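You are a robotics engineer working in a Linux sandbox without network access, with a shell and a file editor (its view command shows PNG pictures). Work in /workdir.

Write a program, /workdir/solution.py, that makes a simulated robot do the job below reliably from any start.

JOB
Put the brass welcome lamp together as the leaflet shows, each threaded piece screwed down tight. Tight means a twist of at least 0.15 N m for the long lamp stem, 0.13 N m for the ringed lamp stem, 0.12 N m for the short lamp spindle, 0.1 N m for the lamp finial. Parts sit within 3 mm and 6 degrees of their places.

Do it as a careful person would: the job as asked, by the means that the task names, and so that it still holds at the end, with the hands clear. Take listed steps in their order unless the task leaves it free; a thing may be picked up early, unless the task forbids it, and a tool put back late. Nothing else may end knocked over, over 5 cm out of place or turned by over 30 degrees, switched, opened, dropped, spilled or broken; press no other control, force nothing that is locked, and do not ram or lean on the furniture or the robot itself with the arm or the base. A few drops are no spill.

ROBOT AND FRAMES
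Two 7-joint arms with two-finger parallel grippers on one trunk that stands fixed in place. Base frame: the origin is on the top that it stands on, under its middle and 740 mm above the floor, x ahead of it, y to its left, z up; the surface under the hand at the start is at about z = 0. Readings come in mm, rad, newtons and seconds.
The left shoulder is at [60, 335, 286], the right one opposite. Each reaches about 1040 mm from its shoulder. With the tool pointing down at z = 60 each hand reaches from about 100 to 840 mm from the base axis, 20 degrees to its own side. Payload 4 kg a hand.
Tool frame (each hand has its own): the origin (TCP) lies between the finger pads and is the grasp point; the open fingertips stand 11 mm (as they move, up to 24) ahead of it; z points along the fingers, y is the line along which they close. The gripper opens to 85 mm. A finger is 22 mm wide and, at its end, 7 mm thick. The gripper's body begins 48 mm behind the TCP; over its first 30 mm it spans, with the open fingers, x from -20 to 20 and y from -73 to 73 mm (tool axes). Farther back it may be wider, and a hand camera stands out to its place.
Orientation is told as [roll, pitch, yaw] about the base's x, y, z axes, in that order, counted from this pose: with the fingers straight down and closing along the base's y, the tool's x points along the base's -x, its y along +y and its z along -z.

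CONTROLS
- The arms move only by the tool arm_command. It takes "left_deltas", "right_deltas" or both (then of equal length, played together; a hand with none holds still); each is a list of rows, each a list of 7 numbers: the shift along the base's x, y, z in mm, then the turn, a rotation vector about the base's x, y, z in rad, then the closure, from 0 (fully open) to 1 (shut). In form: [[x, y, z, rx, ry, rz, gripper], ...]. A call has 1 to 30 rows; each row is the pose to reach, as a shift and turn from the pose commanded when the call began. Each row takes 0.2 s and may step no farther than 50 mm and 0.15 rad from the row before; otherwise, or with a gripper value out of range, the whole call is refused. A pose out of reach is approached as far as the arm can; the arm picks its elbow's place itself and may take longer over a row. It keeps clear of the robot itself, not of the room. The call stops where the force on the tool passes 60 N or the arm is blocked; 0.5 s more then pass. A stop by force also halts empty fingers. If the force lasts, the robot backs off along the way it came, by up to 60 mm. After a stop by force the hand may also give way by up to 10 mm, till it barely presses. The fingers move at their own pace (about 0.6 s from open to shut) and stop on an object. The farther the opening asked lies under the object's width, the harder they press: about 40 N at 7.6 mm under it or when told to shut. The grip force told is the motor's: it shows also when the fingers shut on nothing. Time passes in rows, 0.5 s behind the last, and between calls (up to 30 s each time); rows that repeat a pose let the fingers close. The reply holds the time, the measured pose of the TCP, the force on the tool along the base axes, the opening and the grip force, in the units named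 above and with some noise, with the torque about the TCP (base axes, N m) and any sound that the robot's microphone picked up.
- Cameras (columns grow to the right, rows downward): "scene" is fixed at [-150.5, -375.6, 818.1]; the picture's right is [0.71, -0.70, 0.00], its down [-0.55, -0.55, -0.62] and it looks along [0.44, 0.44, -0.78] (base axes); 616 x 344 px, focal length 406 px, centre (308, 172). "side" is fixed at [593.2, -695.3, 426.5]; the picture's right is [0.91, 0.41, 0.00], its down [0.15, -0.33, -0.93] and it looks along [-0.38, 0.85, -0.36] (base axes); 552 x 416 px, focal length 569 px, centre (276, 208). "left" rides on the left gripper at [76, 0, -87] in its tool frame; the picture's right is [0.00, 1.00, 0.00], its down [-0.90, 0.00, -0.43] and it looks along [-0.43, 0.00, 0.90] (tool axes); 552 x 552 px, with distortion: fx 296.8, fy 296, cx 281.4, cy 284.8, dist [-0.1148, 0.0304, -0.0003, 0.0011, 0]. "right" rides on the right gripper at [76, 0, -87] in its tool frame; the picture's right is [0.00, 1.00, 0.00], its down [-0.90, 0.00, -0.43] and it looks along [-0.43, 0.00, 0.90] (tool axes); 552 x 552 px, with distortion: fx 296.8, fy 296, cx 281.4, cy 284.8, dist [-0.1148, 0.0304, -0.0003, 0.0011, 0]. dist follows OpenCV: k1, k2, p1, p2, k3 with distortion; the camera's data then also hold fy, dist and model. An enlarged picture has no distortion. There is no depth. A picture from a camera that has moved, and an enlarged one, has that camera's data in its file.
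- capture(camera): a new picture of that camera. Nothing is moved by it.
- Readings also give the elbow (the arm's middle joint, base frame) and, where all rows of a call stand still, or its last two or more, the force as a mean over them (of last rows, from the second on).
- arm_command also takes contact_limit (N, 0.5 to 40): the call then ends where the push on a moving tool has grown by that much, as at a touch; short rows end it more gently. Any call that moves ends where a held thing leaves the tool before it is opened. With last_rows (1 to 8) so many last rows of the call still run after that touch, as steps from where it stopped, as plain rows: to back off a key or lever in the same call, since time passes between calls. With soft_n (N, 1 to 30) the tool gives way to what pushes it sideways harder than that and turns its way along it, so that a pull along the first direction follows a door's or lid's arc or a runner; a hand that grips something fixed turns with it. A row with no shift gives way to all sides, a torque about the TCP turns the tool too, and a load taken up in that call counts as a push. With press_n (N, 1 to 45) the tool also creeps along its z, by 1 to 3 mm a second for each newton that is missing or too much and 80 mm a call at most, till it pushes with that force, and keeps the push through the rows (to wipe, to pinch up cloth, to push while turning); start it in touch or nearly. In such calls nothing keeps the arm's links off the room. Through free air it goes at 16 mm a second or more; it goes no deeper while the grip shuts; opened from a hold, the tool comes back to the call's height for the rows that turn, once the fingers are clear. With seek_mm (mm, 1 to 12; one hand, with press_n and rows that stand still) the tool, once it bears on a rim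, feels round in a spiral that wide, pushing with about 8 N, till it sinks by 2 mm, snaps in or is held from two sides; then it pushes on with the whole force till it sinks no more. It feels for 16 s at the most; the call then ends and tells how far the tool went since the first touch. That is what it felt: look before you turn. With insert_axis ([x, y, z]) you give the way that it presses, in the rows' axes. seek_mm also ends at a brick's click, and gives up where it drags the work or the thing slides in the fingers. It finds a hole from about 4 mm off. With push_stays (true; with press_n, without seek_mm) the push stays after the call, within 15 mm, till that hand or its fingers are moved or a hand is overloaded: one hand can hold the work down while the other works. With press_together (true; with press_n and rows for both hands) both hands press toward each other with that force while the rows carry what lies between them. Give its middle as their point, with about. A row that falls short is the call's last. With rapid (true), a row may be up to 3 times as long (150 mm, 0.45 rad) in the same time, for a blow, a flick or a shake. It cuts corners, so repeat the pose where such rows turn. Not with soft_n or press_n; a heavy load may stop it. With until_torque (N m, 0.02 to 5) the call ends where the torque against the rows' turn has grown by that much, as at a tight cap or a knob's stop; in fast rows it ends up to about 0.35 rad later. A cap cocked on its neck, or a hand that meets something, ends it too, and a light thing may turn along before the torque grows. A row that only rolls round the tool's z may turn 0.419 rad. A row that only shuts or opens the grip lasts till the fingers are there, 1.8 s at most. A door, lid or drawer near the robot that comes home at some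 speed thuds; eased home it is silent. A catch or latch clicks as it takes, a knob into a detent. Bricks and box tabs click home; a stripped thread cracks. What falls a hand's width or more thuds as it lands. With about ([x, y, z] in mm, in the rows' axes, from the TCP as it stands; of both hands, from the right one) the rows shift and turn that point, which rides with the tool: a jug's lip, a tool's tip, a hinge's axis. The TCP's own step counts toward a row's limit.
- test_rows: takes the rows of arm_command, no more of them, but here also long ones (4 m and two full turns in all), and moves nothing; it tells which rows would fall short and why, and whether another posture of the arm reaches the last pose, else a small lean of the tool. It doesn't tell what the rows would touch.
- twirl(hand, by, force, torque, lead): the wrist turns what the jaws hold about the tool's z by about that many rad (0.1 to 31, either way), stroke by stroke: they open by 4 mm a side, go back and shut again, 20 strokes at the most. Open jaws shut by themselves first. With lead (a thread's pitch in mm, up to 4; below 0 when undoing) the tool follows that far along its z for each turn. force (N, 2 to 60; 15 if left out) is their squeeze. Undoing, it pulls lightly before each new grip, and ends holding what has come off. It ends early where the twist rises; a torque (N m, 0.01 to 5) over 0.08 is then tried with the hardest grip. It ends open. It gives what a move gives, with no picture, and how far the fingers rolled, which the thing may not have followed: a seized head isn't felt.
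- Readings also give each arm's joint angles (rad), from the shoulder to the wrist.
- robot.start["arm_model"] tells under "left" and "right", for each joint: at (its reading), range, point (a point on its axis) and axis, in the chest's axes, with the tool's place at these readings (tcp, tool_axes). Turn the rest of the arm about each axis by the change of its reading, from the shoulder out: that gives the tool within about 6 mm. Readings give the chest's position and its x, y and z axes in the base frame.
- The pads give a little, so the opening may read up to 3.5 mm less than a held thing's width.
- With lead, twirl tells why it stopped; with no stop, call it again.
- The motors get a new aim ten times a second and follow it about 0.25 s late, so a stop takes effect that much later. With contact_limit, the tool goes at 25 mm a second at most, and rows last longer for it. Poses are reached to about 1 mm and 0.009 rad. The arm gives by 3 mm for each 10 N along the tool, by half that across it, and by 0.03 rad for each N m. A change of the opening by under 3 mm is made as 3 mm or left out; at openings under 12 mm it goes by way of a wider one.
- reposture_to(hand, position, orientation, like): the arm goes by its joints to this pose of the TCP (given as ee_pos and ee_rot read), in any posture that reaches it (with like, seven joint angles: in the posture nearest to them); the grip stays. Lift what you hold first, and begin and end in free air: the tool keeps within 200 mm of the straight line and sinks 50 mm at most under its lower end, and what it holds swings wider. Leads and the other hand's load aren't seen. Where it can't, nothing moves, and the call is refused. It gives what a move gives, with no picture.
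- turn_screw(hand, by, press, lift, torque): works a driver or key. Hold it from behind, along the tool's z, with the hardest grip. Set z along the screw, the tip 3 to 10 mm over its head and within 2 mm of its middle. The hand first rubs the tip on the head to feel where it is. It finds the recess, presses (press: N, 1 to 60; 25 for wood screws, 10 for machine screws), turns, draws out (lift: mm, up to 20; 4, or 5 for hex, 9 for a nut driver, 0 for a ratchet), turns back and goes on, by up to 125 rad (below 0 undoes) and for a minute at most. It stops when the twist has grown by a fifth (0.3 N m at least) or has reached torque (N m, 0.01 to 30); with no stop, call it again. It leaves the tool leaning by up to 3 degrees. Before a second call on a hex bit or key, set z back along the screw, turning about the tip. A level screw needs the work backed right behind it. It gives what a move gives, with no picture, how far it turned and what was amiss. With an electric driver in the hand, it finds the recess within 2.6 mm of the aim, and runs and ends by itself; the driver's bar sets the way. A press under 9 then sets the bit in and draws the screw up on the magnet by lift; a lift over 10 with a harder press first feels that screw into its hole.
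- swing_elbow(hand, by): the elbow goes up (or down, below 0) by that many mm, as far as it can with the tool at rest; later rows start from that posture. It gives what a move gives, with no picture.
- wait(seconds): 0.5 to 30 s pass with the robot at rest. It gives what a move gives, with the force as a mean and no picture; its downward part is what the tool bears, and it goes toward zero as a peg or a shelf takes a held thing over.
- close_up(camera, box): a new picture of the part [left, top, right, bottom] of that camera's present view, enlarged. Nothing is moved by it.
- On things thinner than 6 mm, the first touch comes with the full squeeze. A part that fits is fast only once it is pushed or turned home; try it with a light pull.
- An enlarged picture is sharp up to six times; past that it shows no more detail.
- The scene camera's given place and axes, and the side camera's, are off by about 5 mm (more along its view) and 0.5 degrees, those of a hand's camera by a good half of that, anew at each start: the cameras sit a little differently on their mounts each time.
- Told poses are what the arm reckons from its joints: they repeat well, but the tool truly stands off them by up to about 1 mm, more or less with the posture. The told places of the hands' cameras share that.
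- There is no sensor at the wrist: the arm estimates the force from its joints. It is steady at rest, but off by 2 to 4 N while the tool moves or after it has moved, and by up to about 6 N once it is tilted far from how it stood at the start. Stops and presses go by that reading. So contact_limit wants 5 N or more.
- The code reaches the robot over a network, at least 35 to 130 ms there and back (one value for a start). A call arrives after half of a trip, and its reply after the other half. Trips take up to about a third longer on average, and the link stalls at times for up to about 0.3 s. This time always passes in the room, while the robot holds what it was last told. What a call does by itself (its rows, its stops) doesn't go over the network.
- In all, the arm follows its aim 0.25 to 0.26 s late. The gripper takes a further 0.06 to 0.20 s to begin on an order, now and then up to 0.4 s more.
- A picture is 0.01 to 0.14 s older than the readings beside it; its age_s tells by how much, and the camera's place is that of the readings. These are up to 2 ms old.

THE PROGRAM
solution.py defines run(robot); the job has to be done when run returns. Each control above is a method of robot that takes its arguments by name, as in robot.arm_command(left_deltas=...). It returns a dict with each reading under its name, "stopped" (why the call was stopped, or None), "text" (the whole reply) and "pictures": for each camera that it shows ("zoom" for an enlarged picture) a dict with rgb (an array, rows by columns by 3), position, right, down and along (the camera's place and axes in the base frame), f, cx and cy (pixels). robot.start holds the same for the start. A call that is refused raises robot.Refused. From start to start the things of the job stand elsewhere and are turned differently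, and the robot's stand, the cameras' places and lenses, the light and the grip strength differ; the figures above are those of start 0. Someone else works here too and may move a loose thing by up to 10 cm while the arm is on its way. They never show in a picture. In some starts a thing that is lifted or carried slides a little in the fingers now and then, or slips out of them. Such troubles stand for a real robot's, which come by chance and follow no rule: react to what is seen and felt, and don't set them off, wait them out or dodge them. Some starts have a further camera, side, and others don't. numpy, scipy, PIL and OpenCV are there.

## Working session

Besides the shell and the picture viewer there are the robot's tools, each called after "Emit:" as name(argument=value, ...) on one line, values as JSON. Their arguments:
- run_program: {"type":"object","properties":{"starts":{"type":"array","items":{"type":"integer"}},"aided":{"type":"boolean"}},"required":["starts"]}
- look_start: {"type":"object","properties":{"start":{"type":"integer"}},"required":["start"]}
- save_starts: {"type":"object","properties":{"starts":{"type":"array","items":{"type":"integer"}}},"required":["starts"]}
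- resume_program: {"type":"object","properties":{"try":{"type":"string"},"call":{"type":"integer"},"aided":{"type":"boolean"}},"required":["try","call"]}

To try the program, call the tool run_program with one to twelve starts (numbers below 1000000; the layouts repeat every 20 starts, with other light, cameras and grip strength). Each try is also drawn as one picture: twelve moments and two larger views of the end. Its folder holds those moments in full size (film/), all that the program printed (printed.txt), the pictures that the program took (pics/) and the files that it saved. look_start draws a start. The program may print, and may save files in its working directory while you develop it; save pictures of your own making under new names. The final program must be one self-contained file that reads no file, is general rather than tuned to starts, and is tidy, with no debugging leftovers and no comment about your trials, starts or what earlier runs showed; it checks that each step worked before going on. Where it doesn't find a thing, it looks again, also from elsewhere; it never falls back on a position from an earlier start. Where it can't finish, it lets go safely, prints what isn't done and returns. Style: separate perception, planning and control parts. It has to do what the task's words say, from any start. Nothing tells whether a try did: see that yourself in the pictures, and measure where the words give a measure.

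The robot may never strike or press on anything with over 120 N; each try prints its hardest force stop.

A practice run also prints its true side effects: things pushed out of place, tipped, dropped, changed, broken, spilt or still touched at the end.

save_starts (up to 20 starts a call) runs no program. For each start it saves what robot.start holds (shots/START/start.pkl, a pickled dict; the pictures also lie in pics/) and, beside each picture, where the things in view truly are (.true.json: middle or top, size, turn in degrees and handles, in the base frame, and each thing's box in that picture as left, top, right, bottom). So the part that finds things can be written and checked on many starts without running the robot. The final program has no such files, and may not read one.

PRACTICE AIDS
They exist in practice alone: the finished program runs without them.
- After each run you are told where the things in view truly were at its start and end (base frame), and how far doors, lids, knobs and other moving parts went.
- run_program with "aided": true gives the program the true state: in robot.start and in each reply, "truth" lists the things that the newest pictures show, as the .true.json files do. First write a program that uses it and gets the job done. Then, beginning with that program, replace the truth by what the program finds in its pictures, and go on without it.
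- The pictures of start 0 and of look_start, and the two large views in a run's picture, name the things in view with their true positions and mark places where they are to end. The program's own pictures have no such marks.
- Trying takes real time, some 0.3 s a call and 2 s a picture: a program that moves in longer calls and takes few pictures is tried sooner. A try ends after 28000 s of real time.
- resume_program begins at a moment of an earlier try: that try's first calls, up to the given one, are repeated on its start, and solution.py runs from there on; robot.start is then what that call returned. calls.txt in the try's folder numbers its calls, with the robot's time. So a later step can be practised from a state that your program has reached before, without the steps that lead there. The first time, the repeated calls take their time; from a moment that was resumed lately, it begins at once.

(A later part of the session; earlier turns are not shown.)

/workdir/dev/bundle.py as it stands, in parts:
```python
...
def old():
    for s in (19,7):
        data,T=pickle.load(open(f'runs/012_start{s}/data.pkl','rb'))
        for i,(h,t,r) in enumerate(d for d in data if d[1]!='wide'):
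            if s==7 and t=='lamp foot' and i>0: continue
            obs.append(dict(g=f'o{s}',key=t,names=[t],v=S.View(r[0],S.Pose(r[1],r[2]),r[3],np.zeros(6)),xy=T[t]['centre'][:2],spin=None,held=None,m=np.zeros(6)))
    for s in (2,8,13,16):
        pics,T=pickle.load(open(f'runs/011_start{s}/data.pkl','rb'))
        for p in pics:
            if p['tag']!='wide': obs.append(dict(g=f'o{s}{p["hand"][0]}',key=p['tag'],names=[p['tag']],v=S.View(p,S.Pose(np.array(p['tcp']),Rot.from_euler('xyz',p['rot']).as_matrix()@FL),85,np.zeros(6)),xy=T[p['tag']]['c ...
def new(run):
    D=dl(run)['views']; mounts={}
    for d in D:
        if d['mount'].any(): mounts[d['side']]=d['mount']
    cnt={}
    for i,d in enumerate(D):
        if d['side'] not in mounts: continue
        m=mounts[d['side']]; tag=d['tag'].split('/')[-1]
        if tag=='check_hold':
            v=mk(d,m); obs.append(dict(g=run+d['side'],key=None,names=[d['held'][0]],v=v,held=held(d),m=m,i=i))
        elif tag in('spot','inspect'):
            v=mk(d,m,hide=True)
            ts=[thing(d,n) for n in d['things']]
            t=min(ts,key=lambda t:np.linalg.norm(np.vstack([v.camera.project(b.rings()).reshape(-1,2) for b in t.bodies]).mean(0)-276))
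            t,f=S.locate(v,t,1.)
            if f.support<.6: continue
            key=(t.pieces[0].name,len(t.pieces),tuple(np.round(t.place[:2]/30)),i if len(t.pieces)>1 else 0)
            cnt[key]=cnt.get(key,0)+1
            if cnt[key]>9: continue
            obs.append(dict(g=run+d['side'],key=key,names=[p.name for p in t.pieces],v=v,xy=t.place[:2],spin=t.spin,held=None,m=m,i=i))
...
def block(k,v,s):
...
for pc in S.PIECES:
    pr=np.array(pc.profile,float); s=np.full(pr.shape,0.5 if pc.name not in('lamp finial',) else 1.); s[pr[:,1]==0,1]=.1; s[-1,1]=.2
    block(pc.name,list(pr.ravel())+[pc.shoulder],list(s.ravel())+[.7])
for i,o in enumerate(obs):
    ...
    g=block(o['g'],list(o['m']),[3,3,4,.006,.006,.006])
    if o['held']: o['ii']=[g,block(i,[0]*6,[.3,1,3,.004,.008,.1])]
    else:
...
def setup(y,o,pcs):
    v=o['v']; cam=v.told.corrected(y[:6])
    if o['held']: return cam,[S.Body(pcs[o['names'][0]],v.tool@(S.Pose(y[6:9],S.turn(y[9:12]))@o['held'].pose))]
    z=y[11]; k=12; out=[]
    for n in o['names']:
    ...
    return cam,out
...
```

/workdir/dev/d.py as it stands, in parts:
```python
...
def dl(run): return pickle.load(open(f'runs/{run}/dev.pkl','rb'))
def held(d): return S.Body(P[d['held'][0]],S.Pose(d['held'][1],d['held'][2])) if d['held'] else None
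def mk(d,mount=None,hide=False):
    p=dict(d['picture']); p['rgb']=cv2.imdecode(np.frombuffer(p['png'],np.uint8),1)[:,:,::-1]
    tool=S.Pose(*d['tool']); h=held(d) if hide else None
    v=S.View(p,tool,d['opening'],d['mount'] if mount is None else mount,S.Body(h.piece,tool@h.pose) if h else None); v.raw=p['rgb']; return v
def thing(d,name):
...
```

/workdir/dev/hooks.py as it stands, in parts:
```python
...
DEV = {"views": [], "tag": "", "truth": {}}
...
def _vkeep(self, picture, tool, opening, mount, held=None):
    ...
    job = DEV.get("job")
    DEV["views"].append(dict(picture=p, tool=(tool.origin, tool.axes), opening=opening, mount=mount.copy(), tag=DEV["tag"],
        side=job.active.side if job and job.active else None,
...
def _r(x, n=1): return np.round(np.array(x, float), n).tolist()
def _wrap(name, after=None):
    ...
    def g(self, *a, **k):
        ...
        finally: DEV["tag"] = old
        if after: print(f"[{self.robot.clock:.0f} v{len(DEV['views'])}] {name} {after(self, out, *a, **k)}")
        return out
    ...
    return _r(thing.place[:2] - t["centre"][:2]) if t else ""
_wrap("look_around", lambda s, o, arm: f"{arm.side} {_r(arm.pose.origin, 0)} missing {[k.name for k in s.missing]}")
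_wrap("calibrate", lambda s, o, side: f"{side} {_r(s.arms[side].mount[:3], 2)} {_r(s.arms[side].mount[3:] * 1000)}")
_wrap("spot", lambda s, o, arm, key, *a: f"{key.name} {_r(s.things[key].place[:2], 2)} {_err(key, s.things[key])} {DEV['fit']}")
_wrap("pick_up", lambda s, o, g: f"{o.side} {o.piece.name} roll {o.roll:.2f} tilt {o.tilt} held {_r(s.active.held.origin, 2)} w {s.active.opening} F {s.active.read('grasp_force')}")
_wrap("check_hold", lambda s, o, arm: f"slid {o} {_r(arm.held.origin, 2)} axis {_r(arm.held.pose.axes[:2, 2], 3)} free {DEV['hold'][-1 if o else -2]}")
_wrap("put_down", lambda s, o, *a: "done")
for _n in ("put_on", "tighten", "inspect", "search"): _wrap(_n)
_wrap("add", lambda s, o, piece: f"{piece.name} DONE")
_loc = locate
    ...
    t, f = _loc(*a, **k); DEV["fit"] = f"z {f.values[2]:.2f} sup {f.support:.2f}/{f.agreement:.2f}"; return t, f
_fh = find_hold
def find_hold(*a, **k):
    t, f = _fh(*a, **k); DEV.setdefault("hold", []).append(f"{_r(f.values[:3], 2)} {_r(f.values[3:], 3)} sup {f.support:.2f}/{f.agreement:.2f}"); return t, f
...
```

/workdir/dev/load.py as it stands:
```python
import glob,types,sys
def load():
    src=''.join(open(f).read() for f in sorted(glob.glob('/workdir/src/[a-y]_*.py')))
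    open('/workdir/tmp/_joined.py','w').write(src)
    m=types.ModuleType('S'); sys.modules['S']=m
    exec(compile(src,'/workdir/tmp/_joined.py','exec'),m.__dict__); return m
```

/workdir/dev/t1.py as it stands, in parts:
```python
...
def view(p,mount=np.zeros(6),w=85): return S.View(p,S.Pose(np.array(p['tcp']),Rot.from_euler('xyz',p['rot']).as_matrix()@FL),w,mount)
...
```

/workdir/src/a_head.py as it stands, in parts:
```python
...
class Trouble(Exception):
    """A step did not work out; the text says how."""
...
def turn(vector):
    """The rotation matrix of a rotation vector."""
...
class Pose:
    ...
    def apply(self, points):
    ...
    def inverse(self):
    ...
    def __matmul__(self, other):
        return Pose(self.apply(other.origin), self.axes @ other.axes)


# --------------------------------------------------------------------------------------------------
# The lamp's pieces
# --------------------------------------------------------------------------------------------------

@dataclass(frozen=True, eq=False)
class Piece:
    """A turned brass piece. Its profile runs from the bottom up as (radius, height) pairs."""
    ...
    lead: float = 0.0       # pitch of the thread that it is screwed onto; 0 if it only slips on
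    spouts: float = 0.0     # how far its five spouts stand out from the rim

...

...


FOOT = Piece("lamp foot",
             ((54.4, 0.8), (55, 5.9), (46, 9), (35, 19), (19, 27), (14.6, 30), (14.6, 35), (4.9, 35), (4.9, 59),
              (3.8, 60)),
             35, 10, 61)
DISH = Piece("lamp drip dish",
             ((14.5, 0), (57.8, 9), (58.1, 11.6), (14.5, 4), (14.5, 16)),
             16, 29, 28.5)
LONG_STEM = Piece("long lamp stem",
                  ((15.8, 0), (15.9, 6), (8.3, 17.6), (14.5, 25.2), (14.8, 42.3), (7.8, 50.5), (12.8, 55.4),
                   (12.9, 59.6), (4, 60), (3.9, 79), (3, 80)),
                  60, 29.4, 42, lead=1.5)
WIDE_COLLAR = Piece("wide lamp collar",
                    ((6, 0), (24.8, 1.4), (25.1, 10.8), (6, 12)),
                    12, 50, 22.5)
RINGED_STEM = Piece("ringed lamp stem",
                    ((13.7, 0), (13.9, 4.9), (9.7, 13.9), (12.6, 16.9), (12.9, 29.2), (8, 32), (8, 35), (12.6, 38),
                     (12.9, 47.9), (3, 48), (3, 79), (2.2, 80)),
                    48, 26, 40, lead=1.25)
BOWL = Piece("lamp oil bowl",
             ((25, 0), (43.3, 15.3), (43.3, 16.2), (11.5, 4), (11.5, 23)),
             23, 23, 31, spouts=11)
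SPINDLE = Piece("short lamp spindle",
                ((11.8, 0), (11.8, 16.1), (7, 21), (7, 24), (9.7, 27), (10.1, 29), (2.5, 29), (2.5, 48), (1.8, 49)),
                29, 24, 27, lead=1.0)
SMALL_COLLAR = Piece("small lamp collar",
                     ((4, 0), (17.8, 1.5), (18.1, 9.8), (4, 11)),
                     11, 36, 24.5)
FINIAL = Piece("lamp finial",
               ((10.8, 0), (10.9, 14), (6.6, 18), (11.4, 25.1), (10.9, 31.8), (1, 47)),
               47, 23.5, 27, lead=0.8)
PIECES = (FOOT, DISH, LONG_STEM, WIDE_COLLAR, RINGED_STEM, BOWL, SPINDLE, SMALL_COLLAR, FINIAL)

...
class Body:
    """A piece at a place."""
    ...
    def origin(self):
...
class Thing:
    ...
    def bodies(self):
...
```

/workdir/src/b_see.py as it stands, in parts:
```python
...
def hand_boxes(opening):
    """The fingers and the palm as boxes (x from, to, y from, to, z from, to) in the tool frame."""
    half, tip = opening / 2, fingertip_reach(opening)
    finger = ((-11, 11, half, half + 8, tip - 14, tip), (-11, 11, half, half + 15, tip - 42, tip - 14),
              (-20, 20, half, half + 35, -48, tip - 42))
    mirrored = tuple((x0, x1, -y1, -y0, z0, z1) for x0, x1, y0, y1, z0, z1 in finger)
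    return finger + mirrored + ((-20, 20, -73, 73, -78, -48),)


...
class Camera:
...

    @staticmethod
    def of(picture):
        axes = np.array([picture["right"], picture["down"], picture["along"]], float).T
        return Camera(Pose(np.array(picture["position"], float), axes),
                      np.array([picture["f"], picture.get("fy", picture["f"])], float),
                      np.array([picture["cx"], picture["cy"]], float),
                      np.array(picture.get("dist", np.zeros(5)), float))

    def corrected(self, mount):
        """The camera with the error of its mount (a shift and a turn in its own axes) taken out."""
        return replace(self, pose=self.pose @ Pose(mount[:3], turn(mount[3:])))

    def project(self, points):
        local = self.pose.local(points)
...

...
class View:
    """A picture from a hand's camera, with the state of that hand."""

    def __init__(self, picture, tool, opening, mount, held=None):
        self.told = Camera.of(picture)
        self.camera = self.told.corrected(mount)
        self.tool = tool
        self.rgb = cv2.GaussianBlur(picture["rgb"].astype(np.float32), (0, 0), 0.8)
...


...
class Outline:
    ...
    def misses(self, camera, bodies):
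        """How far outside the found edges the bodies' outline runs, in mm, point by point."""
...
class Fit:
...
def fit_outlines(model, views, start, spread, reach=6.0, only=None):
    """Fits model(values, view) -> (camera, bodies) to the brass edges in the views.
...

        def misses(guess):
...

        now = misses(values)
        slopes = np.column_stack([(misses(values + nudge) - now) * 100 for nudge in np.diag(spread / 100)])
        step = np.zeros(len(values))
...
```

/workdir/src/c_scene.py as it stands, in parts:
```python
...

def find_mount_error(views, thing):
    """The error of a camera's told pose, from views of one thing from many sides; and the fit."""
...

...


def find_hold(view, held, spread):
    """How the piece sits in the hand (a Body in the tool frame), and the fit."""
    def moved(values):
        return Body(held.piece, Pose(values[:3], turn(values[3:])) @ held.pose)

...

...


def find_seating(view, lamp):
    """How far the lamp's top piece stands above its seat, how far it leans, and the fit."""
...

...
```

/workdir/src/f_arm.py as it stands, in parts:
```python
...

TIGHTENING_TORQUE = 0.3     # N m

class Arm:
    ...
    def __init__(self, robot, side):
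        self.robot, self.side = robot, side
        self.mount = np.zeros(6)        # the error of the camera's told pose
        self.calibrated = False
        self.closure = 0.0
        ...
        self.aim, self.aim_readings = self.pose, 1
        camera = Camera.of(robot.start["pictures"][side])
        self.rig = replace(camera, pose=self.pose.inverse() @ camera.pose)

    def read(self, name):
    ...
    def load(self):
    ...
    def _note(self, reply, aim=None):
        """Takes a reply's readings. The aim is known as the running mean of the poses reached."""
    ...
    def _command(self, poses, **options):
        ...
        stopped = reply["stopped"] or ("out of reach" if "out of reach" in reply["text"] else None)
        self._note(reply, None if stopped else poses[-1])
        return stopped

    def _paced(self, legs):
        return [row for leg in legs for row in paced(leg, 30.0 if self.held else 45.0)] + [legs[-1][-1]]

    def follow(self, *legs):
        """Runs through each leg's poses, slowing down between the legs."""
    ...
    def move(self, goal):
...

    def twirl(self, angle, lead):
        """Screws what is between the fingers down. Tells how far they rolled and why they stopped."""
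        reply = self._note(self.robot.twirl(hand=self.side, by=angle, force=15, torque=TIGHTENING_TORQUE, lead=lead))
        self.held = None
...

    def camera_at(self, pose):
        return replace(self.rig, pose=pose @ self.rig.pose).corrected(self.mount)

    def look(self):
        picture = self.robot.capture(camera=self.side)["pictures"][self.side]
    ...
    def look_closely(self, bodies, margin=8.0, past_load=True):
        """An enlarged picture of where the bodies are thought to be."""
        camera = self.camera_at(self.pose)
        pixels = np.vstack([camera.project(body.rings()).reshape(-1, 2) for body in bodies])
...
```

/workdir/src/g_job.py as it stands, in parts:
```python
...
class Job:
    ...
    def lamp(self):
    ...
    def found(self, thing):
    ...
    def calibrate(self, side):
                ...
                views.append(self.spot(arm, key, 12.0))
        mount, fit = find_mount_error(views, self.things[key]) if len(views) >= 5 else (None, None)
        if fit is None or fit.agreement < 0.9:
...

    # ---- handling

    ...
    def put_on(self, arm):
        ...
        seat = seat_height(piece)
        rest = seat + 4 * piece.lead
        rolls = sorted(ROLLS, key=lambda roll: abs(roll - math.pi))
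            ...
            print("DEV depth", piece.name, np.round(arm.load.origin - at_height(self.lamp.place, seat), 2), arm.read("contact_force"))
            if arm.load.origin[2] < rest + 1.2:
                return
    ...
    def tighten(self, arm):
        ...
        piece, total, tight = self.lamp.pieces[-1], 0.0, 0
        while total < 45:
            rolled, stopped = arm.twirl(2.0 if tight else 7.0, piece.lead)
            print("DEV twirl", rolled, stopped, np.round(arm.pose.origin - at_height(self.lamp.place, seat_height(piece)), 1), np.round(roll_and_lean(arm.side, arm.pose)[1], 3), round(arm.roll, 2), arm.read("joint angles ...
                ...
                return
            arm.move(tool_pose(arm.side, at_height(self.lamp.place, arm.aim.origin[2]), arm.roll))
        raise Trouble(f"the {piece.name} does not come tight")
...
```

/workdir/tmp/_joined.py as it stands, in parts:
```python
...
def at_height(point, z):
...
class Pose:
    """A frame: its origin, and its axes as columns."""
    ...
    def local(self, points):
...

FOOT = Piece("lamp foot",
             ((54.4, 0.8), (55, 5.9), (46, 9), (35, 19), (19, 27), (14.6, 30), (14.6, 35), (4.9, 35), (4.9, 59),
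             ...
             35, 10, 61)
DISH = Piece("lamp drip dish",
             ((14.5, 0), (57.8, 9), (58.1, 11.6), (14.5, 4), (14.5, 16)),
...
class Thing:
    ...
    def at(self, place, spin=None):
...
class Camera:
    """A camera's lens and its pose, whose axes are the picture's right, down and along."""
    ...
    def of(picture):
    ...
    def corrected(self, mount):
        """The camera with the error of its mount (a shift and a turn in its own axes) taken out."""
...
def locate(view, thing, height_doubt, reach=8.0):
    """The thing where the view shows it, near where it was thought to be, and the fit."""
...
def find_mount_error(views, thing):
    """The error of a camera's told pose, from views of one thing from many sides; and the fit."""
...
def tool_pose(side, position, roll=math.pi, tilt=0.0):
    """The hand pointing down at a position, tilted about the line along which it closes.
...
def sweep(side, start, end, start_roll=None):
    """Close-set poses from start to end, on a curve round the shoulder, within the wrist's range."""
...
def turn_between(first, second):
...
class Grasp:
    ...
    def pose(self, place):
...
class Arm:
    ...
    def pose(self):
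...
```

```bash
cd /workdir && cat > tmp/b.py <<'EOF'
import sys; sys.path.insert(0,'dev')
from d import *
for run in ('013_start3','013_start19'):
  D=dl(run)['views']
  for i,d in enumerate(D):
    c=S.Camera.of(d['picture']); t=S.Pose(*d['tool']); l=t.local(c.pose.origin)
    if np.linalg.norm(l-(76,0,-87))>.5 or 'hold' in d['tag']: print(i,d['tag'][-22:],np.round(l,1),np.round((t.axes.T@c.pose.axes)[:,2],3))
EOF
python3 tmp/b.py | head -70; sed -n 150,185p runs/013_start3/calls.txt | cut -c1-160
```

```text
0 /search/look_around [ 77.    1.  -86.8] [-0.429 -0.     0.903]
1 /search/look_around [ 77.1   1.  -86.8] [-0.429 -0.     0.903]
2 /search/look_around [ 77.1   1.  -86.9] [-0.429 -0.     0.903]
3 /search/look_around [ 77.1   1.  -86.9] [-0.429 -0.     0.903]
4 /search/look_around [ 77.    1.  -86.9] [-0.429 -0.     0.903]
5 /search/look_around [ 76.9   0.9 -87. ] [-0.43  -0.002  0.903]
6 /search/look_around [ 76.9   1.1 -87.1] [-0.43  -0.002  0.903]
7 /search/look_around [ 76.8   1.2 -87.1] [-0.429 -0.003  0.903]
8 /search/look_around [ 76.8   1.2 -87.2] [-0.429 -0.003  0.903]
9 /search/look_around [ 76.8   1.3 -87.2] [-0.429 -0.002  0.903]
10 /search/look_around [ 76.5   0.8 -87. ] [-0.428 -0.001  0.904]
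11 /search/look_around [ 76.5   0.6 -87.1] [-0.428 -0.001  0.904]
12 /search/look_around [ 76.4   0.5 -87.1] [-0.428 -0.001  0.904]
13 /search/look_around [ 76.6   0.4 -87. ] [-0.428 -0.001  0.904]
14 /search/look_around [ 76.7   0.2 -86.9] [-0.428 -0.001  0.904]
15 /search/look_around [ 77.6  -0.6 -86.8] [-0.43  -0.001  0.903]
16 /search/look_around [ 77.7  -1.  -86.9] [-0.429  0.001  0.903]
17 /search/look_around [ 77.3  -0.1 -86.9] [-0.429 -0.001  0.903]
18 /search/look_around [ 77.7  -0.4 -86.9] [-0.429 -0.001  0.903]
19 /add/calibrate/spot [ 76.4  -1.  -86.6] [-0.429 -0.002  0.903]
20 /add/calibrate/spot [ 76.2  -1.2 -86.7] [-0.431 -0.003  0.903]
21 /add/calibrate/spot [ 76.1  -1.3 -86.8] [-0.43  -0.003  0.903]
22 /add/calibrate/spot [ 77.5   0.7 -87. ] [-0.43   0.001  0.903]
23 /add/calibrate/spot [ 77.6   0.5 -86.9] [-0.429  0.001  0.903]
24 /add/calibrate/spot [ 77.6   0.7 -86.7] [-0.43  -0.001  0.903]
25 /add/calibrate/spot [ 75.4   1.  -86.8] [-0.432 -0.002  0.902]
26 /add/calibrate/spot [ 75.2   0.8 -86.9] [-0.431  0.     0.902]
27 /add/calibrate/spot [ 75.   1. -87.] [-0.431 -0.001  0.902]
28 /add/pick_up/spot [ 77.1   1.1 -86.8] [-0.43   0.     0.903]
29 /add/pick_up/spot [ 77.1   1.  -86.9] [-0.429  0.     0.903]
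30 /add/put_on/spot [ 77.7   0.8 -86.7] [-0.428  0.     0.904]
31 /add/put_on/check_hold [ 77.8   0.8 -86.7] [-0.428  0.     0.904]
32 /add/inspect [ 77.4   0.7 -87.1] [-0.429 -0.001  0.903]
33 /add/pick_up/spot [ 77.7  -0.3 -87.1] [-0.43   0.     0.903]
34 /add/pick_up/spot [ 77.5  -0.1 -87. ] [-0.429 -0.001  0.903]
35 /add/put_on/spot [ 77.2   0.7 -86.9] [-0.429 -0.     0.903]
36 /add/put_on/check_hold [ 77.2   0.7 -86.8] [-0.429 -0.001  0.903]
37 /add/inspect [ 75.5  -1.1 -86.9] [-0.43  -0.002  0.903]
38 /add/pick_up/spot [ 77.6   0.  -87.2] [-0.43  -0.001  0.903]
39 /add/pick_up/spot [ 77.5  -0.3 -86.9] [-0.43   0.     0.903]
40 /add/put_on/spot [ 77.5   0.6 -86.7] [-0.429  0.     0.903]
41 /add/put_on/check_hold [ 77.6   0.7 -86.7] [-0.429 -0.     0.903]
42 /add/inspect [ 77.5   0.7 -86.9] [-0.429 -0.001  0.903]
43 /add/pick_up/spot [ 77.7   0.6 -86.6] [-0.429  0.     0.903]
44 /add/pick_up/spot [ 78.    0.6 -87.2] [-0.43   0.001  0.903]
45 /add/put_on/spot [ 77.3   0.7 -86.9] [-0.429 -0.     0.903]
46 /add/put_on/check_hold [ 77.3   0.7 -87. ] [-0.429 -0.     0.903]
47 /add/inspect [ 77.6   0.1 -86.9] [-0.43  -0.001  0.903]
48 /add/pick_up/spot [ 77.7  -0.8 -86.7] [-0.43  -0.002  0.903]
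49 /add/pick_up/spot [ 77.7  -0.5 -87. ] [-0.429 -0.002  0.903]
50 /add/put_on/spot [ 77.8   0.8 -86.5] [-0.43   0.     0.903]
51 /add/put_on/check_hold [ 77.8   0.8 -86.5] [-0.43   0.     0.903]
52 /add/inspect [ 77.5   0.7 -86.5] [-0.43   0.     0.903]
53 /add/pick_up/spot [ 75.5   1.  -87.3] [-0.431 -0.     0.903]
54 /add/pick_up/spot [ 75.3   1.1 -86.5] [-0.431  0.     0.903]
55 /add/put_on/spot [ 77.7   0.8 -86.7] [-0.43   0.     0.903]
56 /add/put_on/check_hold [ 77.7   0.8 -86.7] [-0.43   0.     0.903]
57 /add/put_on/spot [ 77.6   0.4 -86.8] [-0.429 -0.001  0.903]
58 /add/put_on/check_hold [ 77.7   0.4 -86.7] [-0.429 -0.     0.903]
59 /add/put_on/spot [ 77.5   0.4 -86.8] [-0.43   0.     0.903]
60 /add/put_on/check_hold [ 77.6   0.4 -86.8] [-0.43   0.     0.903]
61 /put_down/check_hold [ 75.7   1.2 -86.7] [-0.432 -0.001  0.902]
62 /add/pick_up/spot [ 75.5   1.1 -86.8] [-0.432  0.     0.902]
63 /add/pick_up/spot [ 75.7   1.2 -87. ] [-0.432  0.001  0.902]
64 /add/put_on/spot [ 77.3   0.6 -86.7] [-0.429 -0.001  0.903]
65 /add/put_on/check_hold [ 77.3   0.6 -86.6] [-0.43  -0.001  0.903]
66 /add/inspect [ 76.9   0.7 -86.9] [-0.43   0.     0.903]
67 /add/pick_up/spot [ 77.6   0.3 -86.8] [-0.429 -0.     0.903]
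68 /add/pick_up/spot [ 77.6   0.2 -86.9] [-0.43   0.     0.903]
69 add/search/look_around [ 77.7  -1.  -86.5] [-0.43   0.     0.903]
150 276.9 s arm_command
151 277.1 s test_rows
152 280.5 s arm_command
153 280.6 s close_up
154 280.9 s close_up
155 282.8 s arm_command
156 283.8 s arm_command
157 284.8 s arm_command
158 285.7 s arm_command
159 286.7 s arm_command
160 287.7 s arm_command
161 290.9 s arm_command
162 292.5 s arm_command
163 293.7 s arm_command
164 294.9 s arm_command
165 295.0 s test_rows
166 296.4 s arm_command
167 296.6 s close_up
168 298.0 s arm_command
169 298.1 s test_rows
170 298.2 s test_rows
171 299.9 s arm_command
172 299.9 s close_up
173 301.4 s arm_command
174 302.4 s arm_command
175 307.1 s arm_command
176 307.2 s close_up
177 308.3 s arm_command
178 309.5 s arm_command
179 310.6 s arm_command
180 310.8 s test_rows
181 314.6 s arm_command
182 314.7 s close_up
183 314.9 s close_up
184 316.8 s arm_command
185 317.8 s arm_commandException ignored on flushing sys.stdout:
BrokenPipeError: [Errno 32] Broken pipe
```

```bash
cd /workdir && cat > tmp/b.py <<'EOF'
import sys; sys.path.insert(0,'dev')
from d import *
import dataclasses
a=np.arcsin(.4298); RIG=S.Pose(np.array([76,0,-87.]),np.array([[0,1,0],[-np.cos(a),0,-np.sin(a)],[-np.sin(a),0,np.cos(a)]]).T)
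for run in ('013_start3','013_start19'):
  D=dl(run)['views']
  for side in ('left','right'):
    dd=np.array([[*(S.Camera.of(d['picture']).pose.origin-(S.Pose(*d['tool'])@RIG).origin),*S.turn_between(S.Pose(*d['tool'])@RIG,S.Camera.of(d['picture']).pose)*1000] for d in D if d['side']==side])
    print(run,side,dd.mean(0).round(2),dd.std(0).round(2))
for run,rng,name in (('013_start3',range(19,28),'lamp foot'),('013_start19',range(20,29),'lamp foot'),('013_start19',range(32,41),'lamp drip dish')):
  D=dl(run)['views']
  for mode in (0,1):
    V=[mk(D[i]) for i in rng]
    if mode:
        for v in V: v.told=dataclasses.replace(v.told,pose=v.tool@RIG)
    t=thing(D[rng[-1]],name); m,f=S.find_mount_error(V,t)
    per=[]
    for v in V:
        v.camera=v.told.corrected(m); per.append(S.locate(v,t.at(S.at_height(f.values[6:],0)),1.)[1].values[:3])
    print(run,mode,m[:3].round(2),(m[3:]*1000).round(1),f.values[6:8].round(2),round(f.support,2),'scatter',np.std(per,0).round(2))
EOF
python3 tmp/b.py
```

```text
013_start3 left [ 0.84 -0.85 -0.01  0.21 -1.17 -2.31] [0.23 0.3  0.12 1.05 0.76 0.18]
013_start3 right [ 1.4   0.74 -0.16 -0.1  -0.99 -2.27] [0.25 0.26 0.21 0.74 0.66 0.69]
013_start19 left [ 0.94  0.32  0.05  1.23  0.45 -1.22] [0.23 0.22 0.28 0.42 0.56 0.49]
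013_start19 right [-0.32  1.19 -0.21  0.64  0.28 -1.14] [0.31 0.29 0.2  0.82 0.7  0.71]
013_start3 0 [-2.95  0.27  2.18] [ 2.6  1.3 -2.2] [270.51 -46.97] 0.99 scatter [0.17 0.2  0.34]
013_start3 1 [-2.3  -0.09  2.12] [ 2.1 -2.2  1.2] [269.02 -47.59] 0.99 scatter [0.15 0.16 0.33]
013_start19 0 [-3.09  0.91  0.33] [-1.9  0.4 -1.7] [436.46 299.5 ] 0.96 scatter [0.21 0.22 0.25]
013_start19 1 [-3.42  0.3   0.2 ] [-3.1  0.8  2.5] [435.79 298.94] 0.97 scatter [0.19 0.11 0.3 ]
013_start19 0 [ 2.17 -1.58 -0.77] [-2.9  0.6  3.8] [203.88 -55.83] 0.81 scatter [0.47 0.31 0.19]
013_start19 1 [ 2.15 -0.58 -0.67] [ 3.1 -0.2  7. ] [204.35 -57.1 ] 0.84 scatter [0.44 0.32 0.31]
```

```bash
cd /workdir && python3 - <<'EOF'
def sub(f,a,b,n=1):
    s=open(f).read(); assert a in s,(f,a); open(f,'w').write(s.replace(a,b) if n==0 else s.replace(a,b,n))
f='src/b_see.py'
s=open(f).read()
old=s[s.index("    @staticmethod\n    def of(picture)"):s.index("    def project(")]
sub(f,old,'''    @staticmethod
    def of(picture):
        axes = np.array([picture["right"], picture["down"], picture["along"]], float).T
        return Camera(Pose(np.array(picture["position"], float), axes),
                      np.array([picture["f"], picture.get("fy", picture["f"])], float),
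                      np.array([picture["cx"], picture["cy"]], float),
                      np.array(picture.get("dist", np.zeros(5)), float))

    def at(self, pose):
        return replace(self, pose=pose)

''')
sub(f,'''    """A picture from a hand's camera, with the state of that hand."""

    def __init__(self, picture, tool, opening, mount, held=None):
        self.told = Camera.of(picture)
        self.camera = self.told.corrected(mount)
''','''    """A picture from a hand's camera, whose mount is its pose in the tool frame."""

    def __init__(self, picture, tool, opening, mount, held=None):
        self.camera = Camera.of(picture).at(tool @ mount)
''')
sub(f,'''    """The fingers and the palm as boxes (x from, to, y from, to, z from, to) in the tool frame."""''','''    """The fingers and the palm as boxes (x from, to, y from, to, z from, to) in the tool frame."""''')
sub(f,"return finger + mirrored + ((-20, 20, -73, 73, -78, -48),)","return finger + mirrored + ((-20, 20, -73, 73, -78, -58),)")
sub(f,"(-20, 20, half, half + 35, -48, tip - 42))","(-20, 20, half, half + 35, -58, tip - 42))")
f='src/c_scene.py'
s=open(f).read()
old=s[s.index("def find_mount_error"):s.index("def find_hold")]
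sub(f,old,'''def find_mount(views, mount, thing):
    """A camera's true mount and the thing's place, from views of it from many sides; and the fit."""
    def estimate(values):
        return mount @ nudge(values[:6]), thing.at(at_height(values[6:], 0), values[8])

    def model(values, view):
        refined, placed = estimate(values)
        return view.camera.at(view.tool @ refined), placed.bodies

    start = [0] * 6 + [thing.place[0], thing.place[1], thing.spin]
    fit = fit_outlines(model, views, start, [3, 3, 4, 0.006, 0.006, 0.006, 10, 10, 0.3], 10.0)
    return *estimate(fit.values), fit


''')
sub(f,"Pose(values[:3], turn(values[3:])) @ held.pose","nudge(values) @ held.pose")
sub('src/b_see.py',"(misses(values + nudge) - now) * 100 for nudge in np.diag","(misses(values + change) - now) * 100 for change in np.diag")
f='src/a_head.py'
sub(f,'''        return Pose(self.apply(other.origin), self.axes @ other.axes)
''','''        return Pose(self.apply(other.origin), self.axes @ other.axes)


def nudge(values):
    """The pose of a shift and a rotation vector."""
    return Pose(np.array(values[:3], float), turn(values[3:]))
''')
sub(f,"""(12.9, 59.6), (4, 60), (3.9, 79), (3, 80)),
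                  60,""","""(12.9, 59), (4, 59), (3.9, 78.6), (2.6, 80)),
                  59,""")
f='src/f_arm.py'
sub(f,"""        self.mount = np.zeros(6)        # the error of the camera's told pose
""","")
sub(f,"""        camera = Camera.of(robot.start["pictures"][side])
        self.rig = replace(camera, pose=self.pose.inverse() @ camera.pose)
""","""        self.camera = Camera.of(robot.start["pictures"][side])
        self.mount = self.pose.inverse() @ self.camera.pose
""")
sub(f,"""    def camera_at(self, pose):
        return replace(self.rig, pose=pose @ self.rig.pose).corrected(self.mount)

""","")
sub(f,"camera = self.camera_at(self.pose)","camera = self.camera.at(self.pose @ self.mount)")
f='dev/d.py'
sub(f,"def mk(d,mount=None,hide=False):","""a_=np.arcsin(.4298); RIG=S.Pose(np.array([76,0,-87.]),np.array([[0,1,0],[-np.cos(a_),0,-np.sin(a_)],[-np.sin(a_),0,np.cos(a_)]]).T)
def mnt(m): return S.Pose(*m) if isinstance(m,tuple) else m if isinstance(m,S.Pose) else RIG@S.nudge(m)
def vec(m):
    p=RIG.inverse()@mnt(m); return np.array([*p.origin,*cv2.Rodrigues(p.axes)[0].ravel()])
def mk(d,mount=None,hide=False):""")
sub(f,"d['mount'] if mount is None else mount","mnt(d['mount'] if mount is None else mount)")
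f='dev/bundle.py'
sub(f,"r[3],np.zeros(6))","r[3],RIG)"); sub(f,"85,np.zeros(6))","85,RIG)")
sub(f,"if d['mount'].any(): mounts[d['side']]=d['mount']","if d['side'] and 'calibrate' not in d['tag'] and 'search' not in d['tag']: mounts[d['side']]=vec(d['mount'])")
sub(f,"v.told.corrected(y[:6])","v.camera.at(v.tool@mnt(y[:6]))")
sub(f,"block(i,[0]*6,[.3,1,3,.004,.008,.1])","block(i,[0]*6,[3,1,3,.004,.02,.1])")
sub(f,"s[pr[:,1]==0,1]=.1; s[-1,1]=.2","s[pr[:,1]==0,1]=.05; s[-1,1]=.05; s[pr[:,1]==pc.shoulder,1]=.05; s[0,1]=.05 if pc is not S.FOOT else .3")
sub(f,"list(s.ravel())+[.7]","list(s.ravel())+[.05]")
EOF
time python3 dev/bundle.py old 013_start3 013_start19
```

```text
lamp foot [0.99 0.07] [0. 0.] shoulder 34.98+-0.05 
    (53.7, -0.6), (54.7, 6.2), (46.0?, 9.0?), (35.0?, 19.0?), (19.0?, 27.0?), (14.6?, 30.0?), (14.6?, 35.0), (4.9?, 35.0), (4.9?, 59.0?), (3.8?, 60.0)
lamp drip dish [0.98 0.06] [0.99 0.09] shoulder 16.00+-0.05 
    (14.5?, 0.0), (57.2, 7.7), (58.2, 10.8), (14.5?, 4.0?), (14.5?, 16.0)
long lamp stem [0.99 0.12] [0.96 0.17] shoulder 58.98+-0.05 
    (15.8, 0.0), (15.9, 5.9), (8.5?, 17.6?), (14.8, 25.3), (14.9, 42.1), (7.8?, 50.5?), (12.9, 55.2), (12.7, 58.9), (3.9, 59.0), (3.9, 78.5), (3.2, 80.0)
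wide lamp collar [0.98 0.11] [1.   0.19] shoulder 12.00+-0.05 
    (6.0?, 0.0), (24.9, 1.3), (25.1, 10.5), (6.0?, 12.0)
ringed lamp stem [0.99 0.14] [0.99 0.16] shoulder 47.96+-0.05 
    (13.6, -0.0), (13.9, 4.9), (9.8?, 13.9?), (12.7, 17.1), (12.8, 29.3), (8.0?, 32.0?), (8.0?, 35.0?), (12.8, 38.5), (12.7, 47.9), (2.9, 48.0), (3.0, 78.8), (2.3, 80.0)
lamp oil bowl [0.97 0.09] [0.99 0.14] shoulder 22.95+-0.05 
    (25.0?, 0.0), (43.1, 15.9), (43.1, 16.1), (11.5?, 4.0?), (11.5?, 23.0)
short lamp spindle [0.99 0.1 ] [0.98 0.17] shoulder 28.97+-0.05 
    (11.9, -0.0), (11.8, 15.9), (6.9?, 21.0?), (7.0?, 24.0?), (9.8, 26.7?), (10.1, 29.0), (2.4, 29.0), (2.5, 47.8), (1.6, 49.0)
small lamp collar [0.99 0.1 ] [0.96 0.26] shoulder 11.00+-0.05 
    (4.0?, 0.0), (17.9, 1.4), (18.0, 9.5), (4.0?, 11.0)
lamp finial [0.99 0.13] [0. 0.] shoulder 47.00+-0.05 
    (10.9, 0.0), (10.9, 14.0), (6.9?, 17.8?), (11.6, 25.1), (10.9, 32.0), (1.1, 47.0)
013_start19left [-3.4  0.3  0.9] [-2.5  0.5  2.6]
013_start3right [-2.6 -0.3  2.8] [ 1.7 -0.7  0.9]
o13l [-0.  -1.  -0.5] [-3.6  2.6  3.3]
o13r [ 0.  -1.   3.1] [-0.   2.1  1.1]
o16l [-0.  -0.1  2.8] [-0.7 -4.  -1.3]
o16r [2.2 0.3 0.3] [ 3.8 -3.5  0.6]
o19 [-3.3  0.3  0.9] [-2.2 -0.1  3.8]
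o2l [2.1 0.4 3.5] [-1.   1.1 -0.5]
o2r [ 1.5  2.4 -1.5] [-0.3  0.   8.2]
o7 [ 1.8 -0.4  5.1] [-6.3 -3.   1.6]
o8l [-0.1 -1.8 -3.1] [ 1.7  0.7 -0.2]
o8r [ 1.   0.7 -0.3] [-1.9 -0.9  0.5]
013_start3right 31 ['lamp drip dish'] [-1.19  0.17 32.18] [-0.     0.001  0.   ]
013_start3right 36 ['long lamp stem'] [-1.11  0.17 44.92] [-0.     0.007  0.002]
013_start3right 41 ['wide lamp collar'] [-0.81  0.23 22.56] [-0.002  0.     0.002]
013_start3right 46 ['ringed lamp stem'] [-2.21  0.15 43.12] [-0.002  0.015  0.01 ]
013_start3right 51 ['lamp oil bowl'] [-0.74  0.22 31.43] [ 0.002 -0.001  0.044]
013_start3right 56 ['short lamp spindle'] [ 0.8   0.17 26.9 ] [-0.004 -0.    -0.001]
013_start3right 58 ['short lamp spindle'] [ 0.46  0.4  26.96] [ 0.002  0.02  -0.012]
013_start3right 60 ['short lamp spindle'] [ 0.46  0.38 27.13] [ 0.     0.023 -0.009]
013_start3right 61 ['short lamp spindle'] [ 1.41  0.26 28.89] [ 0.004 -0.023  0.055]
013_start3right 65 ['short lamp spindle'] [ 1.18  0.29 26.64] [0.001 0.    0.001]
013_start3right 74 ['small lamp collar'] [-1.1   0.2  24.49] [-0.001  0.005  0.001]
013_start19left 31 ['ringed lamp stem'] [ 3.87  0.14 42.03] [ 0.     0.005 -0.006]
real	0m25.544s
user	0m32.088s
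sys	0m1.569s
```

```bash
cd /workdir && python3 - <<'EOF'
s=open('src/a_head.py').read()
old=s[s.index('FOOT = Piece('):s.index('PIECES = (')]
new='''FOOT = Piece("lamp foot",
             ((54.1, 0), (54.7, 6.2), (46, 9), (35, 19), (19, 27), (14.6, 30), (14.6, 35), (4.9, 35), (4.9, 58.5),
              (3.8, 60)),
             35, 10, 61)
DISH = Piece("lamp drip dish",
             ((14.5, 0), (57.2, 7.7), (58.2, 10.8), (14.5, 4), (14.5, 16)),
             16, 29, 28.5)
LONG_STEM = Piece("long lamp stem",
                  ((15.8, 0), (15.9, 5.9), (8.5, 17.6), (14.8, 25.3), (14.9, 42.1), (7.8, 50.5), (12.9, 55.2),
                   (12.7, 59), (3.9, 59), (3.9, 78.5), (3.1, 80)),
                  59, 29.6, 42, lead=1.5)
WIDE_COLLAR = Piece("wide lamp collar",
                    ((6, 0), (24.9, 1.3), (25.1, 10.5), (6, 12)),
                    12, 50, 22.5)
RINGED_STEM = Piece("ringed lamp stem",
                    ((13.6, 0), (13.9, 4.9), (9.8, 13.9), (12.7, 17.1), (12.8, 29.3), (8, 32), (8, 35), (12.8, 38.5),
                     (12.7, 48), (3, 48), (3, 78.8), (2.2, 80)),
                    48, 26, 40, lead=1.25)
BOWL = Piece("lamp oil bowl",
             ((25, 0), (43.1, 15.7), (43.1, 16.2), (11.5, 4), (11.5, 23)),
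             23, 24, 31, spouts=11)
SPINDLE = Piece("short lamp spindle",
                ((11.9, 0), (11.8, 15.9), (7, 21), (7, 24), (9.8, 26.7), (10.1, 29), (2.45, 29), (2.5, 47.8), (1.6, 49)),
                29, 24, 27, lead=1.0)
SMALL_COLLAR = Piece("small lamp collar",
                     ((4, 0), (17.9, 1.4), (18, 9.5), (4, 11)),
                     11, 36, 24.5)
FINIAL = Piece("lamp finial",
               ((10.9, 0), (10.9, 14), (6.9, 17.8), (11.6, 25.1), (10.9, 32), (1.1, 47)),
               47, 23.5, 27, lead=0.8)
'''
open('src/a_head.py','w').write(s.replace(old,new))
EOF
cat > tmp/b.py <<'EOF'
import sys; sys.path.insert(0,'dev')
from d import *
for run,rng,name in (('013_start3',range(19,28),'lamp foot'),('013_start19',range(20,29),'lamp foot'),('013_start19',range(32,41),'lamp drip dish')):
    D=dl(run)['views']
    V=[mk(D[i]) for i in rng]
    t=thing(D[rng[-1]],name); m,t,f=S.find_mount(V,RIG,t)
    per=[]
    for v in V:
        v.camera=v.camera.at(v.tool@m); per.append(S.locate(v,t,1.)[1].values[:3]-t.place)
    print(run,(vec(m)*[1,1,1,1e3,1e3,1e3]).round(2),t.place.round(2),round(f.support,2),'\n',np.round(per,2).T)
print([np.round(D[i]['tool'][0]) for i in rng])
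EOF
python3 tmp/b.py
```

```text
013_start3 [-2.29 -0.3   2.69  1.86 -1.98  0.77] [269.02 -47.55   0.  ] 1.0 
 [[-0.02 -0.16  0.01 -0.    0.    0.26  0.09 -0.18 -0.02]
 [ 0.02 -0.28  0.09  0.05 -0.    0.04  0.04 -0.17 -0.02]
 [ 0.17  0.02  0.13 -0.13  0.06  0.11 -0.06  0.09  0.05]]
013_start19 [-3.34 -0.02  0.89 -3.73  0.19  3.49] [435.78 298.9    0.  ] 0.99 
 [[ 0.01 -0.1  -0.46  0.02  0.47  0.01  0.25  0.02 -0.05]
 [ 0.03 -0.17  0.05  0.1   0.13  0.1  -0.09  0.    0.04]
 [ 0.18 -0.08  0.01 -0.36  0.25  0.6  -0.17  0.15  0.45]]
013_start19 [ 2.17 -0.88 -0.24  2.99 -0.3   6.9 ] [204.34 -57.11   0.  ] 0.83 
 [[-0.17 -0.1   0.78 -0.18  0.    1.12 -0.08  0.13  0.08]
 [-0.13  0.13 -0.92  0.09  0.02 -0.39 -0.03  0.02 -0.01]
 [ 0.32 -0.63 -0.38  0.55 -0.02 -0.26 -0.1  -0.01 -0.23]]
[array([166.,   5., 114.]), array([211., -68., 115.]), array([196., -42., 260.]), array([ 170., -127.,  115.]), array([211., -51., 115.]), array([197., -77., 260.]), array([282., -57., 115.]), array([196., -61., 115.]), array([227., -59., 260.])]
```

```bash
cd /workdir && cat > dev/sub.py <<'EOF'
def sub(f,a,b):
    s=open(f).read(); assert s.count(a)==1,(f,a,s.count(a)); open(f,'w').write(s.replace(a,b))
def between(f,a,b,new):
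    s=open(f).read(); i=s.index(a); j=s.index(b,i+1) if b else len(s); open(f,'w').write(s[:i]+new+s[j:])
EOF
python3 - <<'EOF'
import sys; sys.path.insert(0,'dev')
from sub import *
f='src/a_head.py'
sub(f,"""    spouts: float = 0.0 ""","""    twist: float = 0.0      # N m from which it counts as tight
    spouts: float = 0.0 """)
sub(f,"lead=1.5)","lead=1.5, twist=0.15)"); sub(f,"lead=1.25)","lead=1.25, twist=0.13)"); sub(f,"lead=1.0)","lead=1.0, twist=0.12)"); sub(f,"lead=0.8)","lead=0.8, twist=0.10)")
f='src/c_scene.py'
between(f,"def find_hold(","def find_seating",'''def find_hold(view, held):
    """How the piece sits in the hand (a Body in the tool frame), and the fit.

    One picture hardly tells a shift along the pads from one across them, so the piece is taken to
    have slid straight down unless that leaves its outline unexplained.
    """
    def model(values, _):
        return view.camera, [Body(held.piece, view.tool @ nudge(values) @ held.pose)]

    straight = fit_outlines(model, [view], np.zeros(6), (0.12, 0.4, 5, 0.003, 0.004, 0.1), 10.0)
    askew = fit_outlines(model, [view], np.zeros(6), (2, 0.4, 5, 0.005, 0.15, 0.1), 10.0)
    print("DEV hold", np.round(straight.values, 3), round(straight.agreement, 2), np.round(askew.values, 3), round(askew.agreement, 2))
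    fit = straight if straight.agreement > askew.agreement - 0.08 else askew
    return Body(held.piece, nudge(fit.values) @ held.pose), fit


''')
f='src/f_arm.py'
sub(f,"TIGHTENING_TORQUE = 0.3     # N m","TWIST_MARGIN = 0.15         # N m more than a piece needs to count as tight")
sub(f,'''    def twirl(self, angle, lead):''','''    def twirl(self, angle, piece):''')
sub(f,'''        reply = self._note(self.robot.twirl(hand=self.side, by=angle, force=15, torque=TIGHTENING_TORQUE, lead=lead))''','''        reply = self._note(self.robot.twirl(hand=self.side, by=angle, force=15, lead=piece.lead,
                                            torque=piece.twist + TWIST_MARGIN))''')
sub(f,'''        self._note(reply, None if stopped else poses[-1])
''','''        self._note(reply, None if stopped else poses[-1])
        if self.held and self.opening < self.held.piece.grip_width / 2:
            piece, self.held = self.held.piece, None
            raise Trouble(f"the {piece.name} has slipped out of the hand")
''')
f='src/g_job.py'
between(f,"        mount, fit = find_mount_error","    # ---- handling",'''        if len(views) < 5:
            raise Trouble(f"the {side} camera has too few views to be calibrated")
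        mount, thing, fit = find_mount(views, arm.mount, self.things[key])
        if fit.support < 0.5:
            raise Trouble(f"the {side} camera could not be calibrated")
        arm.mount, arm.calibrated = mount, True
        self.found(thing)

    def check_hold(self, arm):
        """Measures anew how the piece sits in the hand."""
        held, fit = find_hold(arm.look_closely([arm.load], 10.0, past_load=False), arm.held)
        if not fit.good:
            raise Trouble(f"the {held.piece.name} is not seen in the hand")
        arm.held = held

''')
sub(f,"rest = seat + 4 * piece.lead","rest = tip - 1.5 if piece.lead else seat + 1.5")
sub(f,"arm.load.origin[2] < rest + 1.2","arm.load.origin[2] < rest")
sub(f,"total < 45","total < 75")
sub(f,"7.0, piece.lead)","7.0, piece)")
sub(f,"            arm.move(tool_pose(arm.side, at_height(self.lamp.place, arm.aim.origin[2]), arm.roll))","""            roll = arm.roll if abs(arm.roll - math.pi) < 1 else math.pi + 0.7
            arm.follow(sweep(arm.side, arm.aim, tool_pose(arm.side, at_height(self.lamp.place, arm.aim.origin[2]), roll), arm.roll))""")
f='dev/hooks.py'
sub(f,"mount=mount.copy()","mount=(mount.origin, mount.axes)")
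sub(f,"""{_r(s.arms[side].mount[:3], 2)} {_r(s.arms[side].mount[3:] * 1000)}""","""{_r(s.arms[side].mount.origin - (76, 0, -87), 2)}""")
between(f,'_wrap("check_hold"','_wrap("put_down"','')
between(f,'_fh = find_hold','_jinit','')
sub(f,'''_wrap("look_around", lambda s, o, arm: f"{arm.side} {_r(arm.pose.origin, 0)} missing {[k.name for k in s.missing]}")''','''_wrap("look_around")''')
sub(f,'''for _n in ("put_on", "tighten", "inspect", "search"): _wrap(_n)''','''for _n in ("put_on", "tighten", "inspect", "check_hold"): _wrap(_n)''')
sub(f,'''_wrap("add",''','''_wrap("search", lambda s, o, *a, **k: "")
_wrap("add",''')
sub(f,'''        if after: print(f"[{self.robot.clock:.0f} v{len(DEV['views'])}] {name} {after(self, out, *a, **k)}")''','''        text = after(self, out, *a, **k) if after else ""
        if text and not (name == "spot" and "calibrate" in old): print(f"[{self.robot.clock:.0f} v{len(DEV['views'])}] {name} {text}")''')
sub(f,"DEV = {","np.set_printoptions(suppress=True, linewidth=250)\nDEV = {")
EOF
python3 dev/build.py dev/hooks.py; cat > tmp/b.py <<'EOF'
import sys; sys.path.insert(0,'dev')
from d import *
D=dl('013_start3')['views']; m=np.array([-2.29,-0.3,2.69,.00186,-.00198,.00077])
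for i,j in ((29,31),(34,36),(39,41),(44,46),(49,51),(54,56),(63,65),(72,74)):
    v=mk(D[i],m); name=D[j]['held'][0]; t,f=S.locate(v,thing(D[i],name),.5)
    st=v.tool.inverse()@t.bodies[0].pose; h=held(D[j]); h=S.Body(h.piece,S.Pose(h.origin-(S.Camera.of(D[i]['picture']).pose.origin-(v.tool@RIG).origin)@v.tool.axes*(1,0,0),h.pose.axes))
    print(name,f.values[2].round(2),f.support.round(2),h.origin.round(2)); S.find_hold(mk(D[j],m),h)
EOF
python3 tmp/b.py
```

```text
1387 lines
lamp drip dish 0.18 1.0 [-1.18  0.   28.7 ]
DEV hold [-0.021  0.317  3.478  0.001  0.    -0.026] 1.0 [-0.039  0.332  3.469  0.001  0.001 -0.029] 1.0
long lamp stem -0.29 1.0 [-1.46  0.   42.  ]
DEV hold [ 0.099  0.327  3.089  0.001  0.006 -0.04 ] 1.0 [-0.39   0.317  3.416  0.     0.02  -0.034] 0.99
wide lamp collar -0.14 1.0 [-0.77  0.   22.8 ]
DEV hold [-0.036  0.39  -0.233 -0.001  0.    -0.02 ] 0.99 [-0.064  0.366 -0.205 -0.002  0.    -0.017] 0.99
ringed lamp stem -0.02 0.94 [-2.25  0.   39.8 ]
DEV hold [ 0.121  0.275  3.152 -0.001  0.009 -0.036] 0.99 [-0.581  0.278  3.715 -0.001  0.028 -0.033] 0.98
lamp oil bowl -0.16 0.98 [-1.4  0.  31.3]
DEV hold [ 0.315  0.3    0.312 -0.001  0.002  0.044] 0.9 [0.581 0.389 0.182 0.001 0.001 0.044] 0.99
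short lamp spindle 0.38 0.99 [ 0.46  0.   27.2 ]
DEV hold [ 0.073  0.349 -0.094 -0.002  0.003  0.009] 1.0 [ 0.405  0.357 -0.43  -0.003 -0.001  0.01 ] 1.0
short lamp spindle 0.17 0.99 [ 0.67  0.   26.6 ]
DEV hold [0.099 0.48  0.371 0.001 0.004 0.015] 0.99 [ 0.613  0.464 -0.141  0.001 -0.001  0.02 ] 0.99
small lamp collar 0.55 0.99 [-1.24  0.   24.5 ]
DEV hold [ 0.177  0.299 -0.01  -0.001  0.001 -0.044] 0.99 [ 0.366  0.312 -0.317 -0.001  0.003 -0.024] 0.99
```

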